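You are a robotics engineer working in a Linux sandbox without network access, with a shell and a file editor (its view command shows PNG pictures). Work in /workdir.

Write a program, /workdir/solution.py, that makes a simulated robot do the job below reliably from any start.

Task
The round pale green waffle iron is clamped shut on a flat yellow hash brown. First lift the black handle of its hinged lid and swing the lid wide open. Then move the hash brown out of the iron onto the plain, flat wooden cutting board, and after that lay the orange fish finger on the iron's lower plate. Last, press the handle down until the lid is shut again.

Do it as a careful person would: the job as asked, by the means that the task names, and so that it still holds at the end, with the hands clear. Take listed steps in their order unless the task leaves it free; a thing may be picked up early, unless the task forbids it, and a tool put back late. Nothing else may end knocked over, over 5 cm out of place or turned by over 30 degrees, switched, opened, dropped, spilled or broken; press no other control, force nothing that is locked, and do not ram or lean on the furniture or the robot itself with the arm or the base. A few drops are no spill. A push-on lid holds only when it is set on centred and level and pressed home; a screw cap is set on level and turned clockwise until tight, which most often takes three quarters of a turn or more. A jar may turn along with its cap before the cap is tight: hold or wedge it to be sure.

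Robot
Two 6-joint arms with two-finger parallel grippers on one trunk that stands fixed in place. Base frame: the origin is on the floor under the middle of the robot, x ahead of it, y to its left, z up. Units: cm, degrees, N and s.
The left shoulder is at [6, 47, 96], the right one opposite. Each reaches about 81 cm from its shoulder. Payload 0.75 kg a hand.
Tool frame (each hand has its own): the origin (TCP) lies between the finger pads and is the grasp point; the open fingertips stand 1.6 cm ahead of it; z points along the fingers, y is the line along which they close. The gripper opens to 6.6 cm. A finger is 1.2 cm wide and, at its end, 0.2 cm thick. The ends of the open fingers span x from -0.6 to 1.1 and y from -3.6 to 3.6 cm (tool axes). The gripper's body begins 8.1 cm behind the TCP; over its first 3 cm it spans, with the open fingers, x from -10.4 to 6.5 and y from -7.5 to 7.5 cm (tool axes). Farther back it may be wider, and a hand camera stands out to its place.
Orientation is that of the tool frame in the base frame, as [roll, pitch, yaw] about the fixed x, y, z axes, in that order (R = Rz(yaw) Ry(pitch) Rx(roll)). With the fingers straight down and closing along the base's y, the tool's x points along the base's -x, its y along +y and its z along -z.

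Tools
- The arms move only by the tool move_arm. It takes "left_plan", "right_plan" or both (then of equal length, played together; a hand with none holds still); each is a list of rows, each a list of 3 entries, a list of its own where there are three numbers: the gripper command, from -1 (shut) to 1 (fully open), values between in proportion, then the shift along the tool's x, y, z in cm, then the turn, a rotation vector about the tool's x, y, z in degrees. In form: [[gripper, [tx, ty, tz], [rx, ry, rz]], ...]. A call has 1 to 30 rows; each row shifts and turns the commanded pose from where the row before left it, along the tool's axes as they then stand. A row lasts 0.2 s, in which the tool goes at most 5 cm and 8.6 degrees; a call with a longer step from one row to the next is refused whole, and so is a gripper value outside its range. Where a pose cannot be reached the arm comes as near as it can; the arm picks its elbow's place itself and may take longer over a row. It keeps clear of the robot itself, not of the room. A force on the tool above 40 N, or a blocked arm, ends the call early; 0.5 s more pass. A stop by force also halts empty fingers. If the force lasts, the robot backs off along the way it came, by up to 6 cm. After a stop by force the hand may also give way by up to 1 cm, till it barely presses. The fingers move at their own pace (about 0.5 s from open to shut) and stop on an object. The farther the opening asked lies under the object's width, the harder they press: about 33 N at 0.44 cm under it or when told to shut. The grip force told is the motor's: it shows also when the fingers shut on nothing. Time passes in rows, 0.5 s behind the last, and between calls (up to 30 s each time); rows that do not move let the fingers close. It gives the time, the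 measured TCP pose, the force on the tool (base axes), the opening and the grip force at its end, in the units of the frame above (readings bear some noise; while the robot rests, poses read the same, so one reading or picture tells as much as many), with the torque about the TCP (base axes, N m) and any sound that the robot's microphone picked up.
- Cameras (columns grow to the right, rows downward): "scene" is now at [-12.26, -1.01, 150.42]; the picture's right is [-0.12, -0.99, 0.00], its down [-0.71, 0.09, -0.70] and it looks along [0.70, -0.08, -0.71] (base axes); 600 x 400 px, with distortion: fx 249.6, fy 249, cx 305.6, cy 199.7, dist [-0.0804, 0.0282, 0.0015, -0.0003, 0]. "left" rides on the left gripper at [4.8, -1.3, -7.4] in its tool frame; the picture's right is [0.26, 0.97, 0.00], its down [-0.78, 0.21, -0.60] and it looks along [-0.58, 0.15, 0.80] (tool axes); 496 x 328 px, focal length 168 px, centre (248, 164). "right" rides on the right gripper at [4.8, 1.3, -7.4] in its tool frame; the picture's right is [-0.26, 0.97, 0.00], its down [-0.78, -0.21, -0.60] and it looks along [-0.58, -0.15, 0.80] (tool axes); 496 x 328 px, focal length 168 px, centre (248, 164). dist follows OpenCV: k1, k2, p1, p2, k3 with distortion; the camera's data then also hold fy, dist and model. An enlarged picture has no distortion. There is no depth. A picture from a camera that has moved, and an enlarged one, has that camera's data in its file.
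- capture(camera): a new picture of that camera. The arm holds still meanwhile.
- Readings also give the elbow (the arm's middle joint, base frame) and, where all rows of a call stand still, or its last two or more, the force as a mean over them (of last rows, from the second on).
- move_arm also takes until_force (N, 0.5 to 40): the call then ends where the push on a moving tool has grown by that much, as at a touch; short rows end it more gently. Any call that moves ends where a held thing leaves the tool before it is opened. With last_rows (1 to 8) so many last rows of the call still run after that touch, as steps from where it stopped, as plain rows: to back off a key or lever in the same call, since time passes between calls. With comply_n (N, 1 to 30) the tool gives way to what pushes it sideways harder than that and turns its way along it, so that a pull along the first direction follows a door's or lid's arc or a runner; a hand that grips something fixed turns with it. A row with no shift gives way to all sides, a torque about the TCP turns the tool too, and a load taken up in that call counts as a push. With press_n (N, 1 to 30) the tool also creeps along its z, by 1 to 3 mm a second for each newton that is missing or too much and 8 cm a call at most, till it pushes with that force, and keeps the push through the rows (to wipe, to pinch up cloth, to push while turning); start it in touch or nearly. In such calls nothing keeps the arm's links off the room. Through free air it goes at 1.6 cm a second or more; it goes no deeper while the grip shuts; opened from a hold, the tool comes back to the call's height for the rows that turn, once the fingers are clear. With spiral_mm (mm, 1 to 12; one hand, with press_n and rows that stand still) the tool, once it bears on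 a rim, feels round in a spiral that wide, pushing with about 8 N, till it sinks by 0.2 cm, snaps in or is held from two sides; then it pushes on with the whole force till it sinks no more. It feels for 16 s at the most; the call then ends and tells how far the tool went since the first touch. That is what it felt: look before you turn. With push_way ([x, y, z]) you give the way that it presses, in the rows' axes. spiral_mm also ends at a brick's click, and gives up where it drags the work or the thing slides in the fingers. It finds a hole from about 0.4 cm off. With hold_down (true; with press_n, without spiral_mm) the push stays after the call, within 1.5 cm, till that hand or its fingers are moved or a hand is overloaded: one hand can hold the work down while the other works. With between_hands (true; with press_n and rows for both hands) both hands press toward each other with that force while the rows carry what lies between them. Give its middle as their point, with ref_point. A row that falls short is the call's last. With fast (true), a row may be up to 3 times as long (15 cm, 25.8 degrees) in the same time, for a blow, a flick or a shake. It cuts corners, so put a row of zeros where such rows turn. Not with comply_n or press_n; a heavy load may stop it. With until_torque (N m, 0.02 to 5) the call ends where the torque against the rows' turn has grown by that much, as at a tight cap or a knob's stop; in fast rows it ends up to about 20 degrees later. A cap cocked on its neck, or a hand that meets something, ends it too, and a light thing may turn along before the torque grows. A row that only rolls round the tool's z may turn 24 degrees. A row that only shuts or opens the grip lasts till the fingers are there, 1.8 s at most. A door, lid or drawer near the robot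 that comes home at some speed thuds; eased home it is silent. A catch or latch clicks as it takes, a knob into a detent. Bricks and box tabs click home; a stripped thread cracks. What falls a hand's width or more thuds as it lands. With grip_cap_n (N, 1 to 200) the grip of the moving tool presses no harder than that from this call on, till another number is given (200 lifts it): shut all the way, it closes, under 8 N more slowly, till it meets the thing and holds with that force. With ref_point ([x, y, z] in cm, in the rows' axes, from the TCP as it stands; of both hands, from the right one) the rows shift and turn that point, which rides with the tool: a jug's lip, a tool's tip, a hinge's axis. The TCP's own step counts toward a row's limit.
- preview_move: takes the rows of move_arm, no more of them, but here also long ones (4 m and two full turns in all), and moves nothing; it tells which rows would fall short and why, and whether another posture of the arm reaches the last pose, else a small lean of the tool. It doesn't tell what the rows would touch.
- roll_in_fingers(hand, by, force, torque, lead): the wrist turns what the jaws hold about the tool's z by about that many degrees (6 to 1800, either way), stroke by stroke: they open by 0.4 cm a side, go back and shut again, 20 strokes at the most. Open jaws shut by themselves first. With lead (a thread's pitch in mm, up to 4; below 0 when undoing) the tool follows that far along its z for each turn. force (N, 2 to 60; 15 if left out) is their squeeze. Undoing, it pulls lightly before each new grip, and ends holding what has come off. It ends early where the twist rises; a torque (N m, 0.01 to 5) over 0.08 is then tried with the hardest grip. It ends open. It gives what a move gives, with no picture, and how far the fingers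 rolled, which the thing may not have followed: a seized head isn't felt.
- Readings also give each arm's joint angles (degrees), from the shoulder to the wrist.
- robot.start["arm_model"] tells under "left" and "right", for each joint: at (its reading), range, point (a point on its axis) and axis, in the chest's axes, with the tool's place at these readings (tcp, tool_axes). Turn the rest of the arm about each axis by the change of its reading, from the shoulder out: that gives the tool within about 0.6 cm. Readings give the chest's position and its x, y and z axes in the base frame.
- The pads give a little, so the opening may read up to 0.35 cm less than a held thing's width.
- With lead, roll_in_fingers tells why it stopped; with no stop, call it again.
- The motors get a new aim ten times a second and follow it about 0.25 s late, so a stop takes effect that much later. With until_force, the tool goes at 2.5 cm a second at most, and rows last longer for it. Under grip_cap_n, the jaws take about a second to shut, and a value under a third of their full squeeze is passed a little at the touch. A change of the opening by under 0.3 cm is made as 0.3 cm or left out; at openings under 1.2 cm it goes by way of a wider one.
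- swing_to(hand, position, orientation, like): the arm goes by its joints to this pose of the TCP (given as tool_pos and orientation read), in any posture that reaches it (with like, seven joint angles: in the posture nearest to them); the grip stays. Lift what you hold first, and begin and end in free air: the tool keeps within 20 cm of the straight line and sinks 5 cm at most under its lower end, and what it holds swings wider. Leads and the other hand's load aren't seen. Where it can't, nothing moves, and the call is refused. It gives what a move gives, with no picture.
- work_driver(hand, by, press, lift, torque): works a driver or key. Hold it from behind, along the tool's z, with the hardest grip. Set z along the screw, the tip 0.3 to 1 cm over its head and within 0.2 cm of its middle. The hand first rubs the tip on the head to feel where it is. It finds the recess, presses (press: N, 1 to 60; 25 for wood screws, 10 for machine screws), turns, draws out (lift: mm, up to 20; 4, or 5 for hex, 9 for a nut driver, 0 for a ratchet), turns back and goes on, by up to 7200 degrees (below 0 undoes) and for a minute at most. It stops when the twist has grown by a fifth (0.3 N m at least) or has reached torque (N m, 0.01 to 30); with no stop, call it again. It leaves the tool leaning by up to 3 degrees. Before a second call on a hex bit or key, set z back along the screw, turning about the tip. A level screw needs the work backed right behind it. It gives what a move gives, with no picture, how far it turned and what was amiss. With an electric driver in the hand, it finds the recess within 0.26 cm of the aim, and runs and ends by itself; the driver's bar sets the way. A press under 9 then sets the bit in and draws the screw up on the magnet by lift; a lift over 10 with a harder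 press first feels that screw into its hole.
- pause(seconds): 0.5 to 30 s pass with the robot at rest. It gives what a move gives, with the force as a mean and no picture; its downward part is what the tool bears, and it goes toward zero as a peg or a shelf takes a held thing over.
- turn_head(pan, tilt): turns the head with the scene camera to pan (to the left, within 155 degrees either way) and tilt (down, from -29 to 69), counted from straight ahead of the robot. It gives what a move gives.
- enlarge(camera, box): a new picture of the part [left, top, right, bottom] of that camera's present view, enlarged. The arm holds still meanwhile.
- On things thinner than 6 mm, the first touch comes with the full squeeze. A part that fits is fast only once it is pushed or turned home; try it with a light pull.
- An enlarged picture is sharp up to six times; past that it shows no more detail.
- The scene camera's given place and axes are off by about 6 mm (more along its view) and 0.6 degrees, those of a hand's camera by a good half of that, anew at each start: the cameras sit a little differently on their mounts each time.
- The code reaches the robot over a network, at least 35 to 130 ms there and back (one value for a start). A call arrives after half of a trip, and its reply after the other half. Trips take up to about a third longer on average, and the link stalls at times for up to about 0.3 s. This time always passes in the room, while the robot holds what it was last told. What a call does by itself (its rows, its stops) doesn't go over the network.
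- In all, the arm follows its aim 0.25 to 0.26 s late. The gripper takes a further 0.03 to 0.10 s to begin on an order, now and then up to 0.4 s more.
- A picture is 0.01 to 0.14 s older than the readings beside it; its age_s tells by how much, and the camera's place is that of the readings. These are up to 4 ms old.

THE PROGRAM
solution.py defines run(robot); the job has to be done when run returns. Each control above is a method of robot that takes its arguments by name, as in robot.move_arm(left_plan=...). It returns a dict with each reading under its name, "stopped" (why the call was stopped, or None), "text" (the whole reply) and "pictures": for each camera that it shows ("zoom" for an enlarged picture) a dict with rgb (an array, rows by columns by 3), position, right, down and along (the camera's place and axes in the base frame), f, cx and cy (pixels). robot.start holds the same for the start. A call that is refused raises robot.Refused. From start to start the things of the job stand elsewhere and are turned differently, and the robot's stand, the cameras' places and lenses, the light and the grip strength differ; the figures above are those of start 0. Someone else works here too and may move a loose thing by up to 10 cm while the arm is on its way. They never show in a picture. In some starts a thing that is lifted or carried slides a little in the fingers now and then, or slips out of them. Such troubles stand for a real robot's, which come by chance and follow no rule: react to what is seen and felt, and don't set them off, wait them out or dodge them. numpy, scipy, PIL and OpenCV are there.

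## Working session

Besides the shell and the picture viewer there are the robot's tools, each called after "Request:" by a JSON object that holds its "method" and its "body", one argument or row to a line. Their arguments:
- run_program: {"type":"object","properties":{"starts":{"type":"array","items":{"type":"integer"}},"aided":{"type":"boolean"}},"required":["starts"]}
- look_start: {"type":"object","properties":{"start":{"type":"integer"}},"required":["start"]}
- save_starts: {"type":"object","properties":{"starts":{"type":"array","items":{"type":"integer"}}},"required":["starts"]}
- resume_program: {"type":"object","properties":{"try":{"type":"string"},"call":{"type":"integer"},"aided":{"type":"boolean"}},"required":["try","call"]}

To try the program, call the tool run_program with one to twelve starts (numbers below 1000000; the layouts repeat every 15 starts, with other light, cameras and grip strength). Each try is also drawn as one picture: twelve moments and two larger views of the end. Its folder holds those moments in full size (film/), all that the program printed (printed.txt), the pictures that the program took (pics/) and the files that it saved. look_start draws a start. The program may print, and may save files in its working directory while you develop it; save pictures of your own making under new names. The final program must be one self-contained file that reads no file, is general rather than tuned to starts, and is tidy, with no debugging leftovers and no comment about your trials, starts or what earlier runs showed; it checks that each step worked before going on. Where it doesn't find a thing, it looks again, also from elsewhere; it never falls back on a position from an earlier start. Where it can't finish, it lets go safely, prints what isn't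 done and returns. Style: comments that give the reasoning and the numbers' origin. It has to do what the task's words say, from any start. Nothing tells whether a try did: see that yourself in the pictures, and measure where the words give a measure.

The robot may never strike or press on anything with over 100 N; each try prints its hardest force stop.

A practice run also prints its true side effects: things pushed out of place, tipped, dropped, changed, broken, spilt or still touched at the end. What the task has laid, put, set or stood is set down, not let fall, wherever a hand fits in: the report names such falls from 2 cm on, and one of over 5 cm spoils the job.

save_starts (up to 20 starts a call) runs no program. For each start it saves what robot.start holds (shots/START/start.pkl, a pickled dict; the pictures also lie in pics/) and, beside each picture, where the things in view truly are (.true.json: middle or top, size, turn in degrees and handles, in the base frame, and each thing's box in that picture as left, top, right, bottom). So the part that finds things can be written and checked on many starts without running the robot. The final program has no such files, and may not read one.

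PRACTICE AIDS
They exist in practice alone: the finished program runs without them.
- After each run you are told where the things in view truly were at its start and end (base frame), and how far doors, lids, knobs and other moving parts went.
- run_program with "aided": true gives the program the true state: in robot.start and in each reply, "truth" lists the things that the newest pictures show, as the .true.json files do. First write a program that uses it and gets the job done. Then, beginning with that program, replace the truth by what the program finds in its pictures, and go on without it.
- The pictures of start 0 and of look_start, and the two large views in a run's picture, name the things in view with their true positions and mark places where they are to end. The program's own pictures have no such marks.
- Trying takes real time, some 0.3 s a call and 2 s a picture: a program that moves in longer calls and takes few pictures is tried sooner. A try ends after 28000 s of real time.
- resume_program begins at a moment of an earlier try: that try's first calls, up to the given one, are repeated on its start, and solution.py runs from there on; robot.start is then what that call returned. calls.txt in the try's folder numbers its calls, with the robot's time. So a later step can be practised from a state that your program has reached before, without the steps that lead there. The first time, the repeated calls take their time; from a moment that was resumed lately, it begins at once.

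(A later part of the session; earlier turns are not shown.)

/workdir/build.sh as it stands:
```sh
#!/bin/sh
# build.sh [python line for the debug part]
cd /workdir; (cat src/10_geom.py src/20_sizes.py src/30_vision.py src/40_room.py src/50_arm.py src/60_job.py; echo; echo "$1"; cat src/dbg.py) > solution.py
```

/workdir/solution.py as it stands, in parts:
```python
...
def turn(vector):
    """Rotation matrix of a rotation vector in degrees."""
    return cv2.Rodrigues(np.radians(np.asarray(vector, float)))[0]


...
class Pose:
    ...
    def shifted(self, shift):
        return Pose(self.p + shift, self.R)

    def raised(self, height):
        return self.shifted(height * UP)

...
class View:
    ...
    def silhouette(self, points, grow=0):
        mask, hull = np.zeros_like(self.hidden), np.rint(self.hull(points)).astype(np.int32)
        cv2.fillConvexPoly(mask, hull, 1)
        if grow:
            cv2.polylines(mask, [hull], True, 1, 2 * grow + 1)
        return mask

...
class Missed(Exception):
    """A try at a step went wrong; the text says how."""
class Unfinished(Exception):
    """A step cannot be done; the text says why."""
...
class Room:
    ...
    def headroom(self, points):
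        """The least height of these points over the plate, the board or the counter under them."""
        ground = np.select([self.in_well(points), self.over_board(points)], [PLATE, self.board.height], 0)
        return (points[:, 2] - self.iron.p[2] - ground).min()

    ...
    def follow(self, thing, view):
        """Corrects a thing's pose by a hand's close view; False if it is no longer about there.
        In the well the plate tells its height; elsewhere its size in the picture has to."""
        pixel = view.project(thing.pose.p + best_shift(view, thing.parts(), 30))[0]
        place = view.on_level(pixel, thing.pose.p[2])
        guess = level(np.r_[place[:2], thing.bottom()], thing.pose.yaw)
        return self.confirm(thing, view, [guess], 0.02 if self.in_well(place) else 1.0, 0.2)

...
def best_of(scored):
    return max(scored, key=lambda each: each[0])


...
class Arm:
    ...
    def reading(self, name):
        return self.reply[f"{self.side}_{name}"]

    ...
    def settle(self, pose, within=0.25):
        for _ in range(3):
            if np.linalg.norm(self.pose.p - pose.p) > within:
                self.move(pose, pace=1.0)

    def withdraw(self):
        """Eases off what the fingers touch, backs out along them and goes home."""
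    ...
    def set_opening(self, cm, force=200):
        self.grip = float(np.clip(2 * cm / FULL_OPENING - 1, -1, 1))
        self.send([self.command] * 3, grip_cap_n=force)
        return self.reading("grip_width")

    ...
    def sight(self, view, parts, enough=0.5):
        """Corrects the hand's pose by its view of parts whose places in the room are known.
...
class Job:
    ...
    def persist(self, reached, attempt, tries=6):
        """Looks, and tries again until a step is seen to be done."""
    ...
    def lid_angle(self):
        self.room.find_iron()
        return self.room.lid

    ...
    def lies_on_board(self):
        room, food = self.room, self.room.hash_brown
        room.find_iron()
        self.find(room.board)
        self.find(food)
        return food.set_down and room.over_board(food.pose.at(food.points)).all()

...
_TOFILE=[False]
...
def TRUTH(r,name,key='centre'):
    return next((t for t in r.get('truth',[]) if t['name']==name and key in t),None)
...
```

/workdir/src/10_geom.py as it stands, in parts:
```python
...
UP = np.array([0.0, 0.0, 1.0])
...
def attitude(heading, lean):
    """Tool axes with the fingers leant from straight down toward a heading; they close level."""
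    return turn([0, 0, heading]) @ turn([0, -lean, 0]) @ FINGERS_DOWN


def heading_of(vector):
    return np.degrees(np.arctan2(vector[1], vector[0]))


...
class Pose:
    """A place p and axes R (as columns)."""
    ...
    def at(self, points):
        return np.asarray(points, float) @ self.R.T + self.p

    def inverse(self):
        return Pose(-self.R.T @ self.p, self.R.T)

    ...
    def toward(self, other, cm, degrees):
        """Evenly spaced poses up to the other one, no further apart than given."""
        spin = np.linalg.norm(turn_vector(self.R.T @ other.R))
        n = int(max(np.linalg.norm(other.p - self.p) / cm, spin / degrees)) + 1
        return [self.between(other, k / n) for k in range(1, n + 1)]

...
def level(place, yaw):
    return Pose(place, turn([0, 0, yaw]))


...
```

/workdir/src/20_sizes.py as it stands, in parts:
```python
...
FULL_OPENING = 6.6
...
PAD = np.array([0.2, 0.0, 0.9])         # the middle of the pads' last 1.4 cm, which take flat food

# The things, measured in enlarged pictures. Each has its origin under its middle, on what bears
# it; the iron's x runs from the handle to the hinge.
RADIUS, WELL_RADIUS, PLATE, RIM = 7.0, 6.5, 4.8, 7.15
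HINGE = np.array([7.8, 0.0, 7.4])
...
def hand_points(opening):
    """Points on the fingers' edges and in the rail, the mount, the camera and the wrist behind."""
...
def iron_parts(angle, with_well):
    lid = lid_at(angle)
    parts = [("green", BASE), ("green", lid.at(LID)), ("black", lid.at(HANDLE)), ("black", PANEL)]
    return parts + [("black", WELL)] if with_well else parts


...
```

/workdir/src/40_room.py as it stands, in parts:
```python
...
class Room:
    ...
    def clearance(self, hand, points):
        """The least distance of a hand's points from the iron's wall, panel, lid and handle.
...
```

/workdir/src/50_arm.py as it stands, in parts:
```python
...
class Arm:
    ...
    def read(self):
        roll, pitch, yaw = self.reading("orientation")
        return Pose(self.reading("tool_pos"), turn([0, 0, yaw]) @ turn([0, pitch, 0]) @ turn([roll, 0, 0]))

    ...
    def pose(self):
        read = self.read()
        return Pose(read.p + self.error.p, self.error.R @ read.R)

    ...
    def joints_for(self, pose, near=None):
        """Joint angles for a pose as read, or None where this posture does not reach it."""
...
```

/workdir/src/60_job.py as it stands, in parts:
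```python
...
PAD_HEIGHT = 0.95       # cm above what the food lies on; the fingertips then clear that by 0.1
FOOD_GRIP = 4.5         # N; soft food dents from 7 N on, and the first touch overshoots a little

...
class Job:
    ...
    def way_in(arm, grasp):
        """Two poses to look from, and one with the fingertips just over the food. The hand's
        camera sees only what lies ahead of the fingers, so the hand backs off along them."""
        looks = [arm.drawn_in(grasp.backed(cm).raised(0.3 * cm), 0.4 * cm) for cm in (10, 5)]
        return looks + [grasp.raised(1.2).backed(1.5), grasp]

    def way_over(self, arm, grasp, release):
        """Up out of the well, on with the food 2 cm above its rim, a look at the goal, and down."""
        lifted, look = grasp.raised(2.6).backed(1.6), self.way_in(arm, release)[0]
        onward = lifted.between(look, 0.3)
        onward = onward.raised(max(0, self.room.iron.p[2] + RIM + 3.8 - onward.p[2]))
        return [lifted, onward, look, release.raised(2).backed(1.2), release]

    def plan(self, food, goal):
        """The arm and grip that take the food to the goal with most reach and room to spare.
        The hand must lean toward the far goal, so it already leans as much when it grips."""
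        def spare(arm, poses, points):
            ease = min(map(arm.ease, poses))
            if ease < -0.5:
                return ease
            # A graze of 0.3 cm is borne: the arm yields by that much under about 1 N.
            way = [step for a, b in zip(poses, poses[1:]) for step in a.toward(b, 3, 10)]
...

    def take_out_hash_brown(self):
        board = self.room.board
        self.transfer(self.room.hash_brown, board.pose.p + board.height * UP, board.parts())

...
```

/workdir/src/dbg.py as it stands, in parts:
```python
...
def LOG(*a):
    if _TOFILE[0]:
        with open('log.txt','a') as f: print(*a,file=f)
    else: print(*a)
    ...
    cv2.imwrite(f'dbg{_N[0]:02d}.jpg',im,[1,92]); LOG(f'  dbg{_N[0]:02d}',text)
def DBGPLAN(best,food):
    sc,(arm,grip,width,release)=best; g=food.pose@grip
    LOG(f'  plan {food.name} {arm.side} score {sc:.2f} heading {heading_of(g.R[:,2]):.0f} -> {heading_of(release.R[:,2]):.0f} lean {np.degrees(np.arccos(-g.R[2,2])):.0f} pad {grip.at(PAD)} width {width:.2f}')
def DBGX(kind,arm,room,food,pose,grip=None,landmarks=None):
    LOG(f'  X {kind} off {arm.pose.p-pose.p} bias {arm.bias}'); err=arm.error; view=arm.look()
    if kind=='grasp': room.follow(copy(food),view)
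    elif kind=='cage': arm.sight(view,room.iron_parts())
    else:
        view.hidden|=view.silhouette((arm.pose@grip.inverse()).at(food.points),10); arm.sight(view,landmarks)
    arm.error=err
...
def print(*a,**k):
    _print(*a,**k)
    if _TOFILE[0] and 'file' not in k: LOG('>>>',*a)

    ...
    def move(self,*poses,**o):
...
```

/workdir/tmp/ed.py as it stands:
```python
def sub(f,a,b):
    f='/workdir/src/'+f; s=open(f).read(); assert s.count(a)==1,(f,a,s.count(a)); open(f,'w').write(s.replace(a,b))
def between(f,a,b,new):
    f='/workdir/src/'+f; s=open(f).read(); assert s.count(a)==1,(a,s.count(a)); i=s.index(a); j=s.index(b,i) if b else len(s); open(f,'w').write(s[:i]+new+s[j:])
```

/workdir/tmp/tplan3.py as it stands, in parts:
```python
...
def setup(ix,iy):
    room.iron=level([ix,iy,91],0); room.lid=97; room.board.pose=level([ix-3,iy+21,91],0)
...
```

```bash
cd /workdir; cat > tmp/tplan4.py <<'E'
import sys; sys.argv=sys.argv[:1]+['0']+sys.argv[1:]
exec(open('/workdir/tmp/tplan3.py').read().split("if __name__")[0])
def show(arm,poses,points):
    out=[]
    for p in poses:
        q=arm.joints_for(p,arm.zero); out.append('--' if q is None else f'{q[3]:.0f}/{q[5]:.0f}')
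    return ' '.join(out)+' cl '+' '.join(f'{min(room.clearance(st,points) for st in a.toward(b,1,10)):.2f}' for a,b in zip(poses,poses[1:]))
for ix,iy in ((52,-3),):
    setup(ix,iy); food=room.hash_brown; food.pose=level(room.iron.p+PLATE*UP,0)
    for arm in job.arms.values():
      for (middle,heading,width),back in product(food.holds,(0,180)):
        for lean in (20,30,35,40,45,50):
            R=attitude(heading+back,lean); grip=Pose(np.r_[middle,.95]-R@PAD,R); grasp=food.pose@grip
            if arm.joints_for(grasp,arm.zero) is None: continue
            goal=room.board.pose.p+1.2*UP; release = level(goal, heading_of(goal - arm.shoulder) - heading - back) @ grip; pts=hand_points(6.6)
            print('  ',arm.side,round(heading_of(grasp.R[:,2])),lean,show(arm,job.way_in(arm,grasp),pts),'|',show(arm,job.way_over(arm,grasp,release),np.vstack([pts,grip.inverse().at(food.points)])))
E
python3 tmp/tplan4.py
```

```text
   left -90 45 55/73 46/69 25/73 26/71 cl 2.79 0.76 0.14 | 16/78 77/48 122/29 110/17 111/13 cl 1.65 2.60 11.16 10.59
   left -90 50 63/68 54/64 38/66 37/64 cl 2.48 0.79 -0.03 | 34/68 82/43 128/20 115/9 115/4 cl 1.52 2.59 11.20 10.59
   left -32 35 58/66 51/62 34/66 34/63 cl 3.34 1.65 0.22 | 28/70 69/53 110/45 101/33 103/29 cl 1.93 3.23 11.39 10.81
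   left -32 40 69/56 61/52 47/54 46/52 cl 3.07 1.48 -0.02 | 44/57 77/44 117/37 106/25 107/21 cl 1.78 3.13 11.44 10.84
   left -32 45 78/47 70/43 56/45 55/43 cl 2.79 1.29 -0.11 | 54/47 84/36 123/29 111/17 111/12 cl 1.62 3.06 11.49 10.83
   left -32 50 86/39 77/35 64/37 62/35 cl 2.48 1.06 -0.37 | 62/39 89/29 129/20 115/9 115/4 cl 1.50 3.14 11.54 10.82
   right 90 30 39/91 37/84 17/89 26/83 cl 3.09 0.81 0.51 | -- -- -- -- -- cl 1.55 3.10 5.89 4.48
   right 90 35 50/83 47/77 35/78 38/75 cl 3.27 0.78 0.44 | 30/82 35/74 -- -- -- cl 1.54 2.88 5.06 3.77
   right 90 40 59/78 55/72 44/72 46/69 cl 3.07 0.75 0.46 | 41/74 48/64 35/62 -- -- cl 1.68 2.63 4.24 3.03
   right 90 45 66/73 61/68 51/67 52/64 cl 2.79 0.76 0.14 | 49/69 57/56 52/47 -- -- cl 1.66 2.36 3.43 2.26
   right 90 50 72/70 67/64 57/63 57/61 cl 2.48 0.79 -0.03 | 55/65 64/51 64/35 -- -- cl 1.68 2.23 2.63 1.46
   right 32 20 34/93 34/86 -- 22/85 cl 4.05 1.98 0.74 | -- -- -- -- -- cl 2.40 3.44 7.69 6.07
   right 32 30 64/69 61/63 51/63 52/60 cl 3.59 1.78 0.42 | 48/66 35/72 -- -- -- cl 2.23 3.10 6.10 4.75
   right 32 35 74/59 70/54 60/54 60/51 cl 3.34 1.65 0.22 | 58/56 50/60 -- -- -- cl 2.11 2.90 5.29 4.08
   right 32 40 83/50 78/45 68/45 68/42 cl 3.07 1.48 -0.02 | 66/47 61/49 37/61 -- -- cl 1.97 2.65 4.50 3.37
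   right 32 45 91/42 84/36 75/36 74/34 cl 2.79 1.29 -0.11 | 73/39 69/40 54/47 -- -- cl 1.83 2.38 3.74 2.64
   right 32 50 98/34 91/29 80/29 79/27 cl 2.48 1.06 -0.37 | 79/31 76/31 65/35 -- -- cl 1.75 2.25 2.95 1.91
```

```bash
cd /workdir; python3 - <<'E'
exec(open('/workdir/tmp/ed.py').read())
f='60_job.py'
between(f,'    def plan(self','    def take_out_hash_brown','''    def spare(self, arm, poses, points):
        """The lesser of an arm's ease and its hand's room in cm along a way; -1 if it collides.
        A graze of 0.3 cm is borne: the arm yields by that much under about 1 N."""
        ease = min(map(arm.ease, poses))
        if ease < -0.5:
            return ease
        way = [step for a, b in zip(poses, poses[1:]) for step in a.toward(b, 3, 10)]
        gap = min(self.room.clearance(step, points) for step in way) + 0.3
        return min(ease, gap) if gap > 0 else -1.0

    def plan(self, food, goal):
        """The arm and grip that take the food to the goal with most to spare, or None.
        The hand must lean toward the far goal, so it already leans as much when it grips."""
        best = (-0.5, None)
        for arm, (middle, heading, width), back, lean in product(
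                self.arms.values(), food.holds, (0, 180), range(25, 51, 5)):
            R = attitude(heading + back, lean)
            grip = Pose(np.r_[middle, PAD_HEIGHT] - R @ PAD, R)
            grasp, points = food.pose @ grip, hand_points(min(width + 1.6, FULL_OPENING))
            # An off-centre grip lets the food droop, and a steep lean brings the camera low.
            off_centre = level(np.r_[middle, 0], heading).inverse().at(food.points)[:, 0].mean()
            cost = 0.2 * abs(off_centre) + 0.002 * lean
            picking = min(self.spare(arm, [arm.home] + self.way_in(arm, grasp), points),
                          1 + 3 * self.room.headroom(grasp.at(points))) - cost
            points = np.vstack([points, grip.inverse().at(food.points)])
            for off in (0, 20, -20, 40, -40) if picking > best[0] else ():
                release = level(goal, heading_of(goal - arm.shoulder) + off - heading - back) @ grip
                score = min(picking, self.spare(arm, self.way_over(arm, grasp, release), points) - cost)
                best = best_of([best, (score, (arm, grip, width, release))])
        DBGPLAN(best, food)
        return best[1]

    def close_in(self, arm, food, grip, opening):
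        """Brings the hand down to the food, and sees at each stop that it still lies there. The
        iron sets the hand's pose right from afar, and again where the fingers go into its well."""
        room, in_well = self.room, self.room.in_well(food.pose.p)
        for stop, pace in enumerate((2.5, 2.5, 1.2)):
            if stop < 2:
                arm.set_opening(opening if stop else FULL_OPENING)
            arm.move(self.way_in(arm, food.pose @ grip)[stop], pace=pace)
            view, was = arm.look(), food.pose.p
            if stop < 1 + in_well and not arm.sight(view, room.iron_parts()) and in_well:
                raise Missed("the iron is not where it was")
            # Until the food has been seen from the hand, the hand's own error may be in the shift.
            if not room.follow(food, view) or (stop or in_well) and np.linalg.norm(food.pose.p - was) > 1.2:
                raise Missed(f"the {food.name} is not where it was")
        above, down = self.way_in(arm, food.pose @ grip)[2:]
        arm.settle(above, 0.15)
        arm.move(down, pace=0.5, free=False)

    def slide(self, food, place):
        """Draws food over to a place, with the shut fingertips pressing about 2 N on its top."""
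        top, shift = food.pose.at([0, 0, food.height]), (place - food.pose.p) * [1, 1, 0]
        ways = []
        for arm, off, lean in product(self.arms.values(), range(-40, 41, 20), range(20, 56, 5)):
            R = attitude(heading_of(top - arm.shoulder) + off, lean)
            touch = Pose(top - R @ TIP, R)
            way = [arm.home] + self.way_in(arm, touch) + [touch.shifted(shift)]
            ways.append((min(self.spare(arm, way, hand_points(0)), 1) - 0.002 * lean, arm, touch))
        score, arm, touch = best_of(ways)
        if score < -0.5:
            raise Unfinished(f"no hand has a way to the {food.name}")
        DBGLOG(f'  slide {arm.side} {score:.2f} heading {heading_of(touch.R[:,2]):.0f} lean {np.degrees(np.arccos(-touch.R[2,2])):.0f} by {shift}')
        grip = food.pose.inverse() @ touch
        self.close_in(arm, food, grip, 0.0)
        pressed = (food.pose @ grip).raised(-PRESS)
        arm.move(pressed, pace=0.5, free=False)
        arm.move(pressed.shifted(shift), pace=0.5, free=False)

    def pick(self, arm, food, grip, width):
        opening = min(width + 1.6, FULL_OPENING)
        self.close_in(arm, food, grip, opening)
        if not self.room.follow(food, arm.look()) or np.linalg.norm((food.pose @ grip).p - arm.pose.p) > 0.9:
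            raise Missed(f"the {food.name} is not between the fingers")
        grasp = food.pose @ grip
        DBGLOG(f'  X grasp off {arm.pose.p - grasp.p}')
        if arm.pose.p[2] > grasp.p[2] + 0.25:       # friction has stopped the arm short
            arm.move(grasp.raised(grasp.p[2] - arm.pose.p[2]), pace=0.5, free=False)
        for _ in range(3):              # so light a grip may take several seconds to close
            if arm.set_opening(0.0, FOOD_GRIP) < width:
                break
        if abs(arm.reading("grip_width") - width) > 0.6:
            arm.set_opening(opening)
            raise Missed(f"the fingers did not close on the {food.name}")

    def transfer(self, food, goal, landmarks):
        plan, room = self.plan(food, goal), self.room
        if plan is None:
            # The iron's wall is in the fingers' way. There is room in the middle of the well,
            # and outside at the food's length from the wall.
            outward = (food.pose.p - room.iron.p) * [1, 1, 0]
            radius = 0 if room.in_well(food.pose.p) else RADIUS + 7
            self.slide(food, room.iron.p + radius * outward / np.linalg.norm(outward))
            return
        arm, grip, width, release = plan
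        self.pick(arm, food, grip, width)
        food.set_down, way_back = False, [food.pose @ grip]
        lifted, onward, look, above, _ = self.way_over(arm, way_back[0], release)

        def holding():
            return abs(arm.reading("grip_width") - width) < 0.6

        def carry(*poses, pace):
            arm.move(*poses, pace=pace)
            way_back[:0] = poses[::-1]
            if not holding():
                raise Missed(f"the {food.name} slipped out")

        try:
            carry(lifted, pace=1.0)
            carry(onward, look, pace=2)
            view = arm.look()
            view.hidden |= view.silhouette((arm.pose @ grip.inverse()).at(food.points), 10)
            if not arm.sight(view, landmarks):
                raise Missed(f"the place for the {food.name} is not where it was")
            carry(above, pace=1.2)
            arm.settle(above)
            DBGX('above', arm, self.room, food, above, grip, landmarks)
            arm.move(release.raised(-0.15), pace=0.5, free=False)
            DBGLOG(f'  X release off {arm.pose.p - release.p}')
            food.set_down = holding()
        except Missed:
            if holding():
                arm.move(*way_back, pace=1.2, free=False)
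            raise
        finally:
            arm.set_opening(min(width + 1.2, FULL_OPENING))

''')
sub(f,"FOOD_GRIP = 4.5 ","PRESS = 0.6\nFOOD_GRIP = 4.5 ")
sub('20_sizes.py','\n\n# The things, measured','\nTIP = np.array([0.7, 0.0, 1.6])         # the lowest point of shut fingers that lean\n\n# The things, measured')
sub('dbg.py',"def DBGPLAN(best,food):\n","DBGLOG=LOG\ndef DBGPLAN(best,food):\n    if best[1] is None: return LOG('  plan none')\n")
open('/workdir/src/dbg.py','a').write('''
if '_SHOVE' in globals():
    # practice only: first slide the hash brown to the wall in a random direction
    _take=Job.take_out_hash_brown; _did=[]
    def take(self):
        if _did: return _take(self)
        _did.append(1); a=self.arms[1].home.p; rng=np.random.default_rng(int(abs(a[0]*1000+a[1]*77777+a[2]*333))); ang=np.radians(rng.choice(_SHOVE))
        self.slide(self.room.hash_brown,self.room.iron.p+3.2*np.array([np.cos(ang),np.sin(ang),0]))
    Job.take_out_hash_brown=take
''')
E
cat > tmp/names.py <<'E'
import ast,builtins,symtable,sys
src=open('/workdir/solution.py').read(); t=symtable.symtable(src,'s','exec'); top={s.get_name() for s in t.get_symbols() if s.is_assigned() or s.is_imported() or s.is_namespace()}
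def walk(t):
    for s in t.get_symbols():
        if s.is_global() and s.get_name() not in top and not hasattr(builtins,s.get_name()): print('undefined',s.get_name(),'in',t.get_name())
    for c in t.get_children(): walk(c)
walk(t)
E
echo 'python3 tmp/names.py' >> build.sh; ./build.sh "_SHOVE=[60,180,300]"
```

```text
undefined _DROP in top
```

Request:
{"method": "run_program", "body": {
  "starts": [39,52,55],
  "aided": true
}}

```text
start 39: the program ran to its end; ended at 204 s after 159 calls; force stops 0; side effects: none; picture: runs/021_start39/film.png
truly, at the start (base frame, cm): waffle iron lid middle [51.8, -3.0, 99.5], turned to -0.0 degrees (shut 0.0, open 100.0); small wooden board top [49.0, 18.0, 92.2], turned 0.0 degrees; fish finger middle [45.2, -18.5, 91.8], turned 50.0 degrees; small wooden board middle [49.0, 18.0, 91.6], turned 0.0 degrees; juice glass middle [68.0, 54.0, 95.3], turned -90.0 degrees
truly, at the end (base frame, cm): waffle iron lid middle [51.5, -2.6, 99.5], turned to -0.0 degrees (shut 0.0, open 100.0); hash brown middle [49.0, 18.3, 93.0], turned -91.0 degrees; small wooden board top [49.0, 18.0, 92.2], turned 0.0 degrees; fish finger middle [52.2, -3.0, 96.6], turned 43.0 degrees; small wooden board middle [49.0, 18.0, 91.6], turned 0.0 degrees; juice glass middle [68.0, 54.0, 95.3], turned -90.0 degrees
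truly, parts that move: waffle iron lid turns from 0 (shut) to 100 (open) degrees: -0 at the start, -0 to 97 on the way, -0 at the end; waffle iron switch turns from -11 (shut) to 11 (open) degrees: -11 at the start, -11 to -11 on the way, -11 at the end; baking unit top drawer slides from 0 (shut) to 370 (open) mm: 0 at the start, 0 to 0 on the way, 0 at the end
Done.

start 52: the program ran to its end; ended at 214 s after 164 calls; force stops 0; side effects: none; picture: runs/021_start52/film.png
truly, at the start (base frame, cm): waffle iron lid middle [46.8, 2.0, 99.5], turned to -0.0 degrees (shut 0.0, open 100.0); small wooden board top [44.0, 23.0, 92.2], turned 0.0 degrees; fish finger middle [51.6, -12.9, 91.8], turned 87.0 degrees; small wooden board middle [44.0, 23.0, 91.6], turned 0.0 degrees; juice glass middle [63.0, 59.0, 95.3], turned -90.0 degrees
truly, at the end (base frame, cm): waffle iron lid middle [56.8, 2.0, 106.3], turned to 96.7 degrees (shut 0.0, open 100.0); hash brown middle [44.7, 2.2, 96.6], turned -90.0 degrees; small wooden board top [44.0, 23.0, 92.2], turned 0.0 degrees; fish finger middle [51.6, -12.9, 91.8], turned 87.0 degrees; waffle iron top [47.0, 2.1, 95.8], turned -90.0 degrees; small wooden board middle [44.0, 23.0, 91.6], turned 0.0 degrees; juice glass middle [63.0, 59.0, 95.3], turned -90.0 degrees; utensil unit top drawer middle [49.5, 61.8, 77.1], slid to 0.0 (shut 0.0, open 37.0)
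truly, parts that move: waffle iron lid turns from 0 (shut) to 100 (open) degrees: -0 at the start, -0 to 96.7 on the way, 96.7 at the end; waffle iron switch turns from -11 (shut) to 11 (open) degrees: -11 at the start, -11 to -11 on the way, -11 at the end; baking unit top drawer slides from 0 (shut) to 370 (open) mm: 0 at the start, 0 to 0 on the way, 0 at the end; vacuum canister pump slides from 0 (shut) to 26 (open) mm: -0 at the start, -0 to -0 on the way, -0 at the end; utensil unit top drawer slides from 0 (shut) to 370 (open) mm: 0 at the start, 0 to 0 on the way, 0 at the end
Trying again: the hash brown is not between the fingers
Trying again: the hash brown is not between the fingers
Trying again: the hash brown is not between the fingers
Trying again: the hash brown is not between the fingers
Trying again: the hash brown is not between the fingers
Not done: move the hash brown onto the board; lay the fish finger on the plate; shut the lid; leave the hash brown on the board (it failed at every try)

start 55: the program ran to its end; ended at 200 s after 158 calls; force stops 0; side effects: none; picture: runs/021_start55/film.png
truly, at the start (base frame, cm): waffle iron lid middle [46.8, 7.0, 99.5], turned to -0.0 degrees (shut 0.0, open 100.0); small wooden board top [44.0, 28.0, 92.2], turned 0.0 degrees; fish finger middle [33.2, -5.0, 91.8], turned -41.0 degrees; small wooden board middle [44.0, 28.0, 91.6], turned 0.0 degrees; juice glass middle [63.0, 64.0, 95.3], turned -90.0 degrees
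truly, at the end (base frame, cm): waffle iron lid middle [46.7, 7.0, 99.5], turned to -0.0 degrees (shut 0.0, open 100.0); hash brown middle [43.7, 27.9, 93.0], turned -28.0 degrees; small wooden board top [44.1, 28.2, 92.2], turned 0.0 degrees; fish finger middle [46.6, 7.2, 96.6], turned -46.0 degrees; small wooden board middle [44.1, 28.2, 91.6], turned 0.0 degrees; juice glass middle [63.0, 64.0, 95.3], turned -90.0 degrees; walnut middle [62.8, 25.5, 92.9], turned -120.0 degrees
truly, parts that move: waffle iron lid turns from 0 (shut) to 100 (open) degrees: -0 at the start, -0 to 99.8 on the way, -0 at the end; waffle iron switch turns from -11 (shut) to 11 (open) degrees: -11 at the start, -11 to -11 on the way, -11 at the end; baking unit top drawer slides from 0 (shut) to 370 (open) mm: 0 at the start, 0 to 0 on the way, 0 at the end; vacuum canister pump slides from 0 (shut) to 26 (open) mm: -0 at the start, -0 to -0 on the way, -0 at the end
Done.
```

```bash
cd /workdir; cat > lg2.sh <<'E'
#!/bin/sh
# lg2.sh run from to food(h|f) maxlines
O=f; [ "$4" = f ] && O=h
sed -n "/$2/,/$3/p" runs/$1/log.txt | sed -e 's/  */ /g' -e 's/\[ /[/g' -e 's/ \]/]/g' -e '/dbg/!s/ lid [-0-9.]*//' -e '/dbg/!s/ iron \[[^]]*\] [-0-9.]* t[0-9]*//' -e "s/ $O \[[^]]*\] [-0-9.]* t[0-9]*//" -e 's/ q [-0-9]* [-0-9]* [-0-9]*//' | cut -c1-150 | head -${5:-60}
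E
chmod +x lg2.sh; ./lg2.sh 021_start52 "slide" "Trying" h 60 | grep -v "sight\|iron\|board"; for s in 39 55; do echo; ./lg2.sh 021_start$s "slide" "plan" h | tail -11| grep -v "sight\|iron\|board"; grep -E -A1 "X (cage|above)" runs/021_start$s/log.txt | grep sight;  grep -E -B1 "X (grasp|rel)" runs/021_start$s/log.txt | grep -v c-r; done
```

```text
 slide left 0.94 heading -49 lean 30 by [-3.39 0. -0.]
76.7 l p[29.94 47.12 115.61] c-r[-0.23 -0.07 0.25] F8 w6.6/0.0 h [47.3, 2.0, 96.6] -90.0 t0 
80.7 l p[39.69 8.34 110.76] c-r[0.18 -0.33 0.27] F17 w6.6/0.1 h [47.3, 2.0, 96.6] -90.0 t0 
 dbg13 hash brown [46.01 1.59 95.7] -1.1 t6 s1.00 a0.90
82.7 l p[38.32 7.28 110.56] c-r[0.14 -0.07 0.11] F16 w0.0/25.9 h [47.3, 2.0, 96.6] -90.0 t0 
83.9 l p[42.59 5.82 104.55] c-r[0.22 0.06 -0.36] F6 w0.0/25.7 h [47.3, 2.0, 96.6] -90.0 t0 
 dbg15 hash brown [46.13 1.56 95.4] -1.6 t0 s1.00 a0.95
86.0 l p[45.6 2.21 101.23] c-r[0.01 -0.23 0.2] F21 w0.0/25.7 h [47.3, 2.0, 96.6] -90.0 t0 
 dbg16 hash brown [46.34 1.63 95.42] -0.7 t0 s0.99 a0.89
87.0 l p[45.72 2.31 101.21] c-r[0.18 -0.04 0.24] F23 w0.0/26.0 h [47.3, 2.0, 96.6] -90.0 t0 
88.9 l p[46.24 1.86 98.81] c-r[-0.13 -0.16 -0.36] F7 w0.0/26.1 h [47.3, 2.0, 96.6] -90.0 t0 
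90.0 l p[46.34 1.76 98.75] c-r[-0.2 -0.03 -0.9] F18 w0.0/25.9 h [47.5, 1.9, 96.6] -90.0 t0 
92.3 l p[43.18 2.03 98.79] c-r[-0.54 -0.22 1.19] F23 w0.0/25.1 h [44.9, 2.1, 96.6] -89.0 t0 
94.3 l p[40.67 4.63 104.92] c-r[-0.38 0.3 2.04] F21 w0.0/25.6 h [44.8, 2.1, 96.6] -89.0 t0 
98.0 l p[30.22 46.91 115.82] c-r[-0.37 0.19 0.6] F7 w0.0/25.9 h [44.8, 2.1, 96.6] -89.0 t0 
 dbg19 hash brown [43.66 1.53 95.36] -0.2 t0 s0.82 a0.97
 plan hash brown left score -0.04 heading -90 -> -34 lean 25 pad [0. 0. 0.95] width 5.40
103.4 l p[30.13 47.15 116.03] c-r[-0.28 -0.05 0.39] F6 w6.6/0.1 h [44.8, 2.1, 96.6] -89.0 t0 
107.5 l p[40.83 9.29 109.29] c-r[-0.01 -0.47 0.28] F23 w6.6/0.1 h [44.8, 2.1, 96.6] -89.0 t0 
 dbg21 hash brown [43.65 1.59 95.36] -1.3 t0 s0.98 a1.00
109.0 l p[40.8 8.86 109.65] c-r[-0.06 -0.35 0.29] F23 w6.6/0.1 h [44.8, 2.1, 96.6] -89.0 t0 
110.2 l p[42.43 5.3 103.26] c-r[0.05 -0.47 0.29] F22 w6.6/0.0 h [44.8, 2.1, 96.6] -89.0 t0 
 dbg23 hash brown [43.61 1.62 95.38] -0.0 t0 s1.00 a0.97
112.0 l p[43.78 2.4 99.78] c-r[-0.05 -0.32 0.26] F28 w6.6/0.1 h [44.8, 2.1, 96.6] -89.0 t0 
 dbg24 hash brown [43.62 1.65 95.53] 0.7 t3 s1.00 a0.83
113.3 l p[43.42 2.63 99.17] c-r[-0.29 -0.08 2.54] F30 w6.58/0.1 h [44.8, 2.1, 96.6] -89.0 t0 
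114.3 l p[43.47 2.49 100.03] c-r[-0.11 -0.17 3.02] F7 w6.6/0.1 h [44.8, 2.1, 96.6] -89.0 t0 
116.2 l p[43.7 2.03 98.67] c-r[-0.4 -0.35 -0.94] F11 w6.57/0.0 h [44.8, 2.1, 96.6] -89.0 t0 
 dbg25 hash brown [43.52 1.58 95.42] -0.7 t0 s1.00 a0.88
>>> Trying again: the hash brown is not between the fingers

83.5 r p[50.03 -3.3 101.93] c-r[0.25 -0. 0.31] F21 w0.0/24.6 h [52.3, -3.0, 96.6] -90.0 t0 
 dbg17 hash brown [51.49 -2.57 96.49] 0.9 t0 s1.00 a0.96
85.1 r p[51. -2.79 99.75] c-r[0.27 0.01 0.39] F20 w0.0/25.0 h [52.3, -3.0, 96.6] -90.0 t0 
86.1 r p[51.23 -2.73 99.64] c-r[-0.15 -0.28 -0.91] F17 w0.0/25.5 h [52.4, -2.9, 96.6] -90.0 t0 
87.8 r p[52.25 -0.03 99.08] c-r[0.01 0.21 0.34] F25 w0.0/25.0 h [52.5, -2.9, 96.6] -90.0 t0 
89.8 r p[47.87 -1.95 104.51] c-r[-0.42 -0.47 2.25] F23 w0.0/25.1 h [52.5, -2.9, 96.6] -90.0 t0 
93.6 r p[30.28 -46.76 115.89] c-r[-0.4 -0.26 0.63] F7 w0.0/25.0 h [52.5, -2.9, 96.6] -90.0 t0 
 dbg20 hash brown [51.65 -2.45 96.44] -0.5 t0 s1.00 a0.92
 plan hash brown left score 0.10 heading -32 -> -34 lean 45 pad [-0.7 -0.56 0.95] width 5.59
  dbg08 sight right [ 0.06 -0.03 -0.05  0.02  0.14  0.2 ] 0.68
  dbg28 sight left [ 0.07  0.04  0.05  0.36 -0.22  0.37] 1.00
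  dbg40 sight right [ 0.29 -0.38 -0.13  1.03 -0.38  0.8 ] 0.86
  dbg47 sight right [-0.23 -0.11  0.14 -0.28 -0.35 -0.26] 0.80
  dbg26 hash brown [51.56 -2.38 96.5 ] -0.9 t0 s0.90 a0.95
  X grasp off [ 0.05 -0.1   0.09]
--
  X release off [0.11 0.08 0.09]
--
  dbg38 fish finger [ 44.92 -17.89  90.82] 52.0 t1 s1.00 a0.90
  X grasp off [-0.06 -0.17  0.03]
--
  X release off [-0.01 -0.04  0.28]

80.8 l p[46.07 8.29 102.85] c-r[-0.51 0.11 1.99] F26 w0.0/21.2 h [47.2, 7.1, 96.6] -90.0 t0 
81.6 l p[46.21 8.54 103.17] c-r[-0.05 0.04 2.41] F9 w0.0/21.5 h [47.2, 7.1, 96.6] -90.0 t0 
83.4 l p[46.55 7.79 100.57] c-r[-0.22 -0.23 -0.22] F9 w0.0/21.6 h [47.2, 7.1, 96.6] -90.0 t0 
84.3 l p[46.67 7.59 100.33] c-r[-0.33 -0.01 -0.58] F18 w0.0/21.3 h [47.4, 6.9, 96.6] -90.0 t0 
86.5 l p[43.39 7.9 100.37] c-r[-0.43 -0.08 1.18] F23 w0.0/21.2 h [45.0, 7.1, 96.6] -90.0 t0 
88.5 l p[42. 10.5 107.06] c-r[-0.12 0.32 2.36] F10 w0.0/21.4 h [45.0, 7.1, 96.6] -90.0 t0 
91.7 l p[30.22 46.85 115.86] c-r[-0.31 0.14 0.45] F7 w0.0/20.9 h [45.0, 7.1, 96.6] -90.0 t0 
 dbg20 hash brown [44.32 7.61 97.06] 0.0 t0 s0.85 a0.93
 plan hash brown left score 0.10 heading -90 -> -26 lean 25 pad [0. 0. 0.95] width 5.40
  dbg08 sight left [ 0.05 -0.01  0.08 -0.39 -0.31 -0.13] 0.82
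  dbg28 sight left [ 0.   -0.31 -0.04 -0.43  0.35 -0.7 ] 1.00
  dbg40 sight left [-0.04  0.02 -0.16 -0.9  -0.37 -1.61] 0.88
  dbg47 sight left [-0.26  0.2   0.24 -0.71 -0.91 -0.02] 0.62
  dbg26 hash brown [44.4   7.78 97.08] 0.5 t0 s1.00 a0.97
  X grasp off [ 0.17 -0.    0.78]
--
  X release off [ 0.12  0.12 -0.05]
--
  dbg38 fish finger [32.84 -4.32 92.15] -39.8 t0 s1.00 a0.85
  X grasp off [ 0.38  0.26 -0.03]
--
  X release off [-0.1   0.08  0.11]
```

```bash
cd /workdir; ./build.sh "_SHOVE=[60]; PRESS=1.5; FOOD_GRIP=15"
```

```text
undefined _DROP in top
```

Request:
{"method": "run_program", "body": {
  "starts": [39],
  "aided": true
}}

```text
start 39: the program ran to its end; ended at 203 s after 161 calls; force stops 0; side effects: none; picture: runs/022_start39/film.png
truly, at the start (base frame, cm): waffle iron lid middle [51.8, -3.0, 99.5], turned to -0.0 degrees (shut 0.0, open 100.0); small wooden board top [49.0, 18.0, 92.2], turned 0.0 degrees; fish finger middle [45.2, -18.5, 91.8], turned 50.0 degrees; small wooden board middle [49.0, 18.0, 91.6], turned 0.0 degrees; juice glass middle [68.0, 54.0, 95.3], turned -90.0 degrees
truly, at the end (base frame, cm): waffle iron lid middle [51.5, -2.5, 99.5], turned to -0.0 degrees (shut 0.0, open 100.0); hash brown middle [49.1, 18.0, 93.0], turned -92.0 degrees; small wooden board top [49.0, 18.0, 92.2], turned 0.0 degrees; fish finger middle [51.8, -3.0, 96.6], turned 22.0 degrees; small wooden board middle [49.0, 18.0, 91.6], turned 0.0 degrees; juice glass middle [68.0, 54.0, 95.3], turned -90.0 degrees
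truly, parts that move: waffle iron lid turns from 0 (shut) to 100 (open) degrees: -0 at the start, -0 to 96.9 on the way, -0 at the end; waffle iron switch turns from -11 (shut) to 11 (open) degrees: -11 at the start, -11 to -11 on the way, -11 at the end; baking unit top drawer slides from 0 (shut) to 370 (open) mm: 0 at the start, 0 to 0 on the way, 0 at the end
Done.
```

```bash
cd /workdir; ./lg2.sh 022_start39 "slide" "X release" h 60 | grep -v "sight\|iron\|board" | tail -n +8
```

```text
80.6 r p[50. -3.13 101.91] c-r[0.27 0.04 0.34] F21 w0.0/24.9 h [52.3, -3.0, 96.6] -90.0 t0 
 dbg17 hash brown [51.3 -2.39 96.49] -1.8 t0 s1.00 a0.95
81.5 r p[49.7 -2.97 101.64] c-r[-0.23 -0.24 2.45] F23 w0.0/24.8 h [52.3, -3.0, 96.6] -90.0 t0 
82.2 r p[49.55 -2.96 101.82] c-r[-0.22 -0.26 2.45] F24 w0.0/25.3 h [52.3, -3.0, 96.6] -90.0 t0 
83.0 r p[49.55 -2.95 102.1] c-r[-0.02 -0.06 3.06] F9 w0.0/24.8 h [52.3, -3.0, 96.6] -90.0 t0 
84.9 r p[50.93 -2.8 100.08] c-r[0.32 0.13 0.42] F19 w0.0/25.5 h [52.3, -3.0, 96.6] -90.0 t0 
86.2 r p[51.12 -2.53 99.6] c-r[-0.33 -0.09 -1.27] F15 w0.0/25.2 h [52.3, -2.9, 96.6] -90.0 t0 
88.3 r p[52.39 0.05 99.17] c-r[-0.16 0.25 -0.28] F21 w0.0/25.0 h [52.6, -2.4, 97.4] -86.0 t28 
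90.3 r p[47.84 -1.9 104.67] c-r[-0.26 -0.39 2.43] F24 w0.0/25.1 h [52.3, -2.9, 96.6] -89.0 t0 
94.0 r p[30.04 -47.01 115.86] c-r[-0.14 -0.23 0.84] F8 w0.0/24.7 h [52.3, -2.9, 96.6] -89.0 t0 
 dbg20 hash brown [51.49 -2.48 96.44] 0.6 t0 s1.00 a0.93
 plan hash brown left score 0.10 heading -31 -> -34 lean 45 pad [-0.7 -0.56 0.95] width 5.59
99.5 l p[29.94 47.01 116.09] c-r[0.16 -0.06 -0.03] F5 w6.6/0.0 h [52.3, -2.9, 96.6] -89.0 t0 
103.9 l p[41.91 4.16 107.96] c-r[0.07 -0.49 0.58] F19 w6.6/0.1 h [52.3, -2.9, 96.6] -89.0 t0 
 dbg22 hash brown [51.39 -2.39 96.45] 1.3 t0 s1.00 a0.98
105.2 l p[41.56 3.71 107.67] c-r[0. -0.38 0.54] F17 w6.6/0.0 h [52.3, -2.9, 96.6] -89.0 t0 
106.4 l p[46.06 0.72 103.05] c-r[0.22 -0.35 0.72] F22 w6.6/0.1 h [52.3, -2.9, 96.6] -89.0 t0 
 dbg24 hash brown [51.45 -2.42 96.46] 0.7 t0 s1.00 a1.00
108.2 l p[49.32 -2.34 100.48] c-r[0.2 -0.1 0.58] F31 w6.6/0.1 h [52.3, -2.9, 96.6] -89.0 t0 
 dbg25 hash brown [51.4 -2.4 96.47] 0.1 t0 s1.00 a0.97
109.1 l p[49.45 -2.27 100.25] c-r[-0.1 0.27 2.94] F31 w6.6/0.2 h [52.3, -2.9, 96.6] -89.0 t0 
109.9 l p[49.37 -2.14 100.57] c-r[-0.02 0.33 2.86] F33 w6.6/0.1 h [52.3, -2.9, 96.6] -89.0 t0 
111.6 l p[50.29 -2.58 98.33] c-r[0.27 -0.16 0.69] F28 w6.6/0.1 h [52.3, -2.9, 96.6] -89.0 t0 
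 dbg26 hash brown [51.38 -2.45 96.46] -0.9 t0 s0.83 a0.93
 X grasp off [0.03 0.15 0.14]
113.7 l p[50.43 -2.65 98.38] c-r[0.13 -0.09 0.64] F9 w5.15/14.0 h [52.4, -2.8, 96.6] -89.0 t0 
115.1 l p[49.23 -2.22 101.88] c-r[-0.27 0.1 3.46] F9 w5.15/13.6 h [51.2, -2.4, 100.1] -90.0 t0 
118.8 l p[37.63 24.64 105.01] c-r[-0.21 0.26 0.67] F14 w5.15/13.4 h [39.7, 24.6, 103.4] -91.0 t1 
121.7 l p[46.16 18.93 97.58] c-r[0.41 -0.3 0.41] F15 w5.15/13.9 h [48.3, 18.9, 95.7] -91.0 t0 
 X above off [0.02 0.21 -0.01] bias [-0.13 -0.47 0. 0.51 -0.18 -0.59 0.08]
123.8 l p[46.92 18.06 94.9] c-r[-0.19 -0.06 -0.54] F9 w5.15/14.3 h [49.1, 18.0, 93.0] -92.0 t0 
 X release off [0.08 -0.19 0.16]
```

```bash
cd /workdir; ./build.sh >/dev/null; cat >> solution.py <<'E'

def run(robot):
    _TOFILE[0]=True; job=Job(robot); room=job.room; food=room.hash_brown
    job.persist(lambda: job.lid_angle() > 88, job.open_lid); job.lies_on_board()
    for side,lean,opening,rel,press in [(1,45,0,180,1),(1,45,0,0,1),(-1,35,0,180,1),(-1,35,0,0,1),(-1,35,0,90,1),(-1,35,0,270,1),(-1,35,2,180,1),(-1,35,2,0,1),(-1,35,2,90,1),(-1,35,2,270,1)]:
        arm=job.arms[side]; top=food.pose.at([0,0,food.height]); h=heading_of(top-arm.shoulder); R=attitude(h,lean); grip=food.pose.inverse()@Pose(top-R@TIP,R)
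        shift=turn([0,0,h+rel])@[1.8,0,0]
        try:
            job.close_in(arm,food,grip,opening); pressed=(food.pose@grip).raised(-press); arm.move(pressed,pace=.5,free=False)
            a=np.array(TRUTH(arm.reply,'hash brown')['centre']); pa=arm.pose.p
            arm.move(pressed.shifted(shift),pace=.5,free=False); b=np.array(TRUTH(arm.reply,'hash brown')['centre'])
            print(side,lean,opening,rel,press,'food',b-a,'hand',arm.pose.p-pa)
            food.pose=food.pose.shifted((b-a)*[1,1,0])
        except Missed as m: print(m)
        arm.withdraw()
E
```

```text
(no output)
```

Request:
{"method": "run_program", "body": {
  "starts": [39,52],
  "aided": true
}}

```text
start 39: the program ran to its end; ended at 281 s after 190 calls; force stops 0; side effects: none; picture: runs/023_start39/film.png
truly, at the start (base frame, cm): waffle iron lid middle [51.8, -3.0, 99.5], turned to -0.0 degrees (shut 0.0, open 100.0); small wooden board top [49.0, 18.0, 92.2], turned 0.0 degrees; fish finger middle [45.2, -18.5, 91.8], turned 50.0 degrees; small wooden board middle [49.0, 18.0, 91.6], turned 0.0 degrees; juice glass middle [68.0, 54.0, 95.3], turned -90.0 degrees
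truly, at the end (base frame, cm): waffle iron lid middle [62.0, -3.0, 106.3], turned to 96.7 degrees (shut 0.0, open 100.0); hash brown middle [52.7, -2.9, 96.6], turned -92.0 degrees; small wooden board top [49.0, 18.0, 92.2], turned 0.0 degrees; fish finger middle [45.2, -18.5, 91.8], turned 50.0 degrees; waffle iron top [52.2, -3.0, 95.8], turned -90.0 degrees; small wooden board middle [49.0, 18.0, 91.6], turned 0.0 degrees; juice glass middle [68.0, 54.0, 95.3], turned -90.0 degrees
truly, parts that move: waffle iron lid turns from 0 (shut) to 100 (open) degrees: -0 at the start, -0 to 96.7 on the way, 96.7 at the end; waffle iron switch turns from -11 (shut) to 11 (open) degrees: -11 at the start, -11 to -11 on the way, -11 at the end; baking unit top drawer slides from 0 (shut) to 370 (open) mm: 0 at the start, 0 to 0 on the way, 0 at the end
1 45 0 180 1 food [0. 0. 0.] hand [-1.19  1.58  0.03]
1 45 0 0 1 food [0. 0. 0.] hand [ 0.97 -1.25  0.07]
-1 35 0 180 1 food [-0.9 -0.9  0. ] hand [-1.39 -1.25  0.08]
-1 35 0 0 1 food [0.4 0.4 0. ] hand [1.23 1.22 0.06]
-1 35 0 90 1 food [-0.7  0.7  0. ] hand [-0.71  0.7   0.04]
-1 35 0 270 1 food [ 0.4 -0.4  0. ] hand [ 1.14 -1.28 -0.01]
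-1 35 2 180 1 food [-1.2 -1.1  0. ] hand [-1.25 -1.3   0.08]
-1 35 2 0 1 food [1.2 1.  0. ] hand [1.2  1.17 0.06]
-1 35 2 90 1 food [-0.2  0.5  0. ] hand [-0.56  0.77  0.03]
-1 35 2 270 1 food [ 0.7 -0.7  0. ] hand [ 0.74 -0.69 -0.04]

start 52: the program ran to its end; ended at 308 s after 199 calls; force stops 0; side effects: none; picture: runs/023_start52/film.png
truly, at the start (base frame, cm): waffle iron lid middle [46.8, 2.0, 99.5], turned to -0.0 degrees (shut 0.0, open 100.0); small wooden board top [44.0, 23.0, 92.2], turned 0.0 degrees; fish finger middle [51.6, -12.9, 91.8], turned 87.0 degrees; small wooden board middle [44.0, 23.0, 91.6], turned 0.0 degrees; juice glass middle [63.0, 59.0, 95.3], turned -90.0 degrees
truly, at the end (base frame, cm): waffle iron lid middle [57.0, 2.0, 106.2], turned to 97.0 degrees (shut 0.0, open 100.0); hash brown middle [48.6, 2.2, 96.6], turned -87.0 degrees; small wooden board top [44.0, 23.0, 92.2], turned 0.0 degrees; fish finger middle [51.6, -12.9, 91.8], turned 87.0 degrees; waffle iron top [47.2, 2.0, 95.8], turned -90.0 degrees; small wooden board middle [44.0, 23.0, 91.6], turned 0.0 degrees; juice glass middle [63.0, 59.0, 95.3], turned -90.0 degrees
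truly, parts that move: waffle iron lid turns from 0 (shut) to 100 (open) degrees: -0 at the start, -0 to 97 on the way, 97 at the end; waffle iron switch turns from -11 (shut) to 11 (open) degrees: -11 at the start, -11 to -11 on the way, -11 at the end; baking unit top drawer slides from 0 (shut) to 370 (open) mm: 0 at the start, 0 to 0 on the way, 0 at the end; vacuum canister pump slides from 0 (shut) to 26 (open) mm: -0 at the start, -0 to -0 on the way, -0 at the end
1 45 0 180 1 food [0. 0. 0.] hand [-1.1   1.37 -0.02]
1 45 0 0 1 food [ 0.3 -0.4  0. ] hand [ 1.2  -1.25  0.03]
-1 35 0 180 1 food [-0.8 -1.1  0. ] hand [-1.12 -1.41 -0.03]
-1 35 0 0 1 food [1.  0.9 0. ] hand [1.15 1.23 0.03]
-1 35 0 90 1 food [-0.6  0.5 -0.1] hand [-0.82  0.62  0.02]
-1 35 0 270 1 food [ 1.  -0.6  0. ] hand [ 1.17 -0.93 -0.01]
-1 35 2 180 1 food [-0.9 -1.1  0.1] hand [-1.2  -1.48  0.1 ]
-1 35 2 0 1 food [0.9 1.  0.1] hand [1.09 1.26 0.07]
-1 35 2 90 1 food [-0.6  0.8  0. ] hand [-1.13  1.09  0.  ]
-1 35 2 270 1 food [ 0.5 -0.2  0. ] hand [ 0.64 -0.4  -0.03]
```

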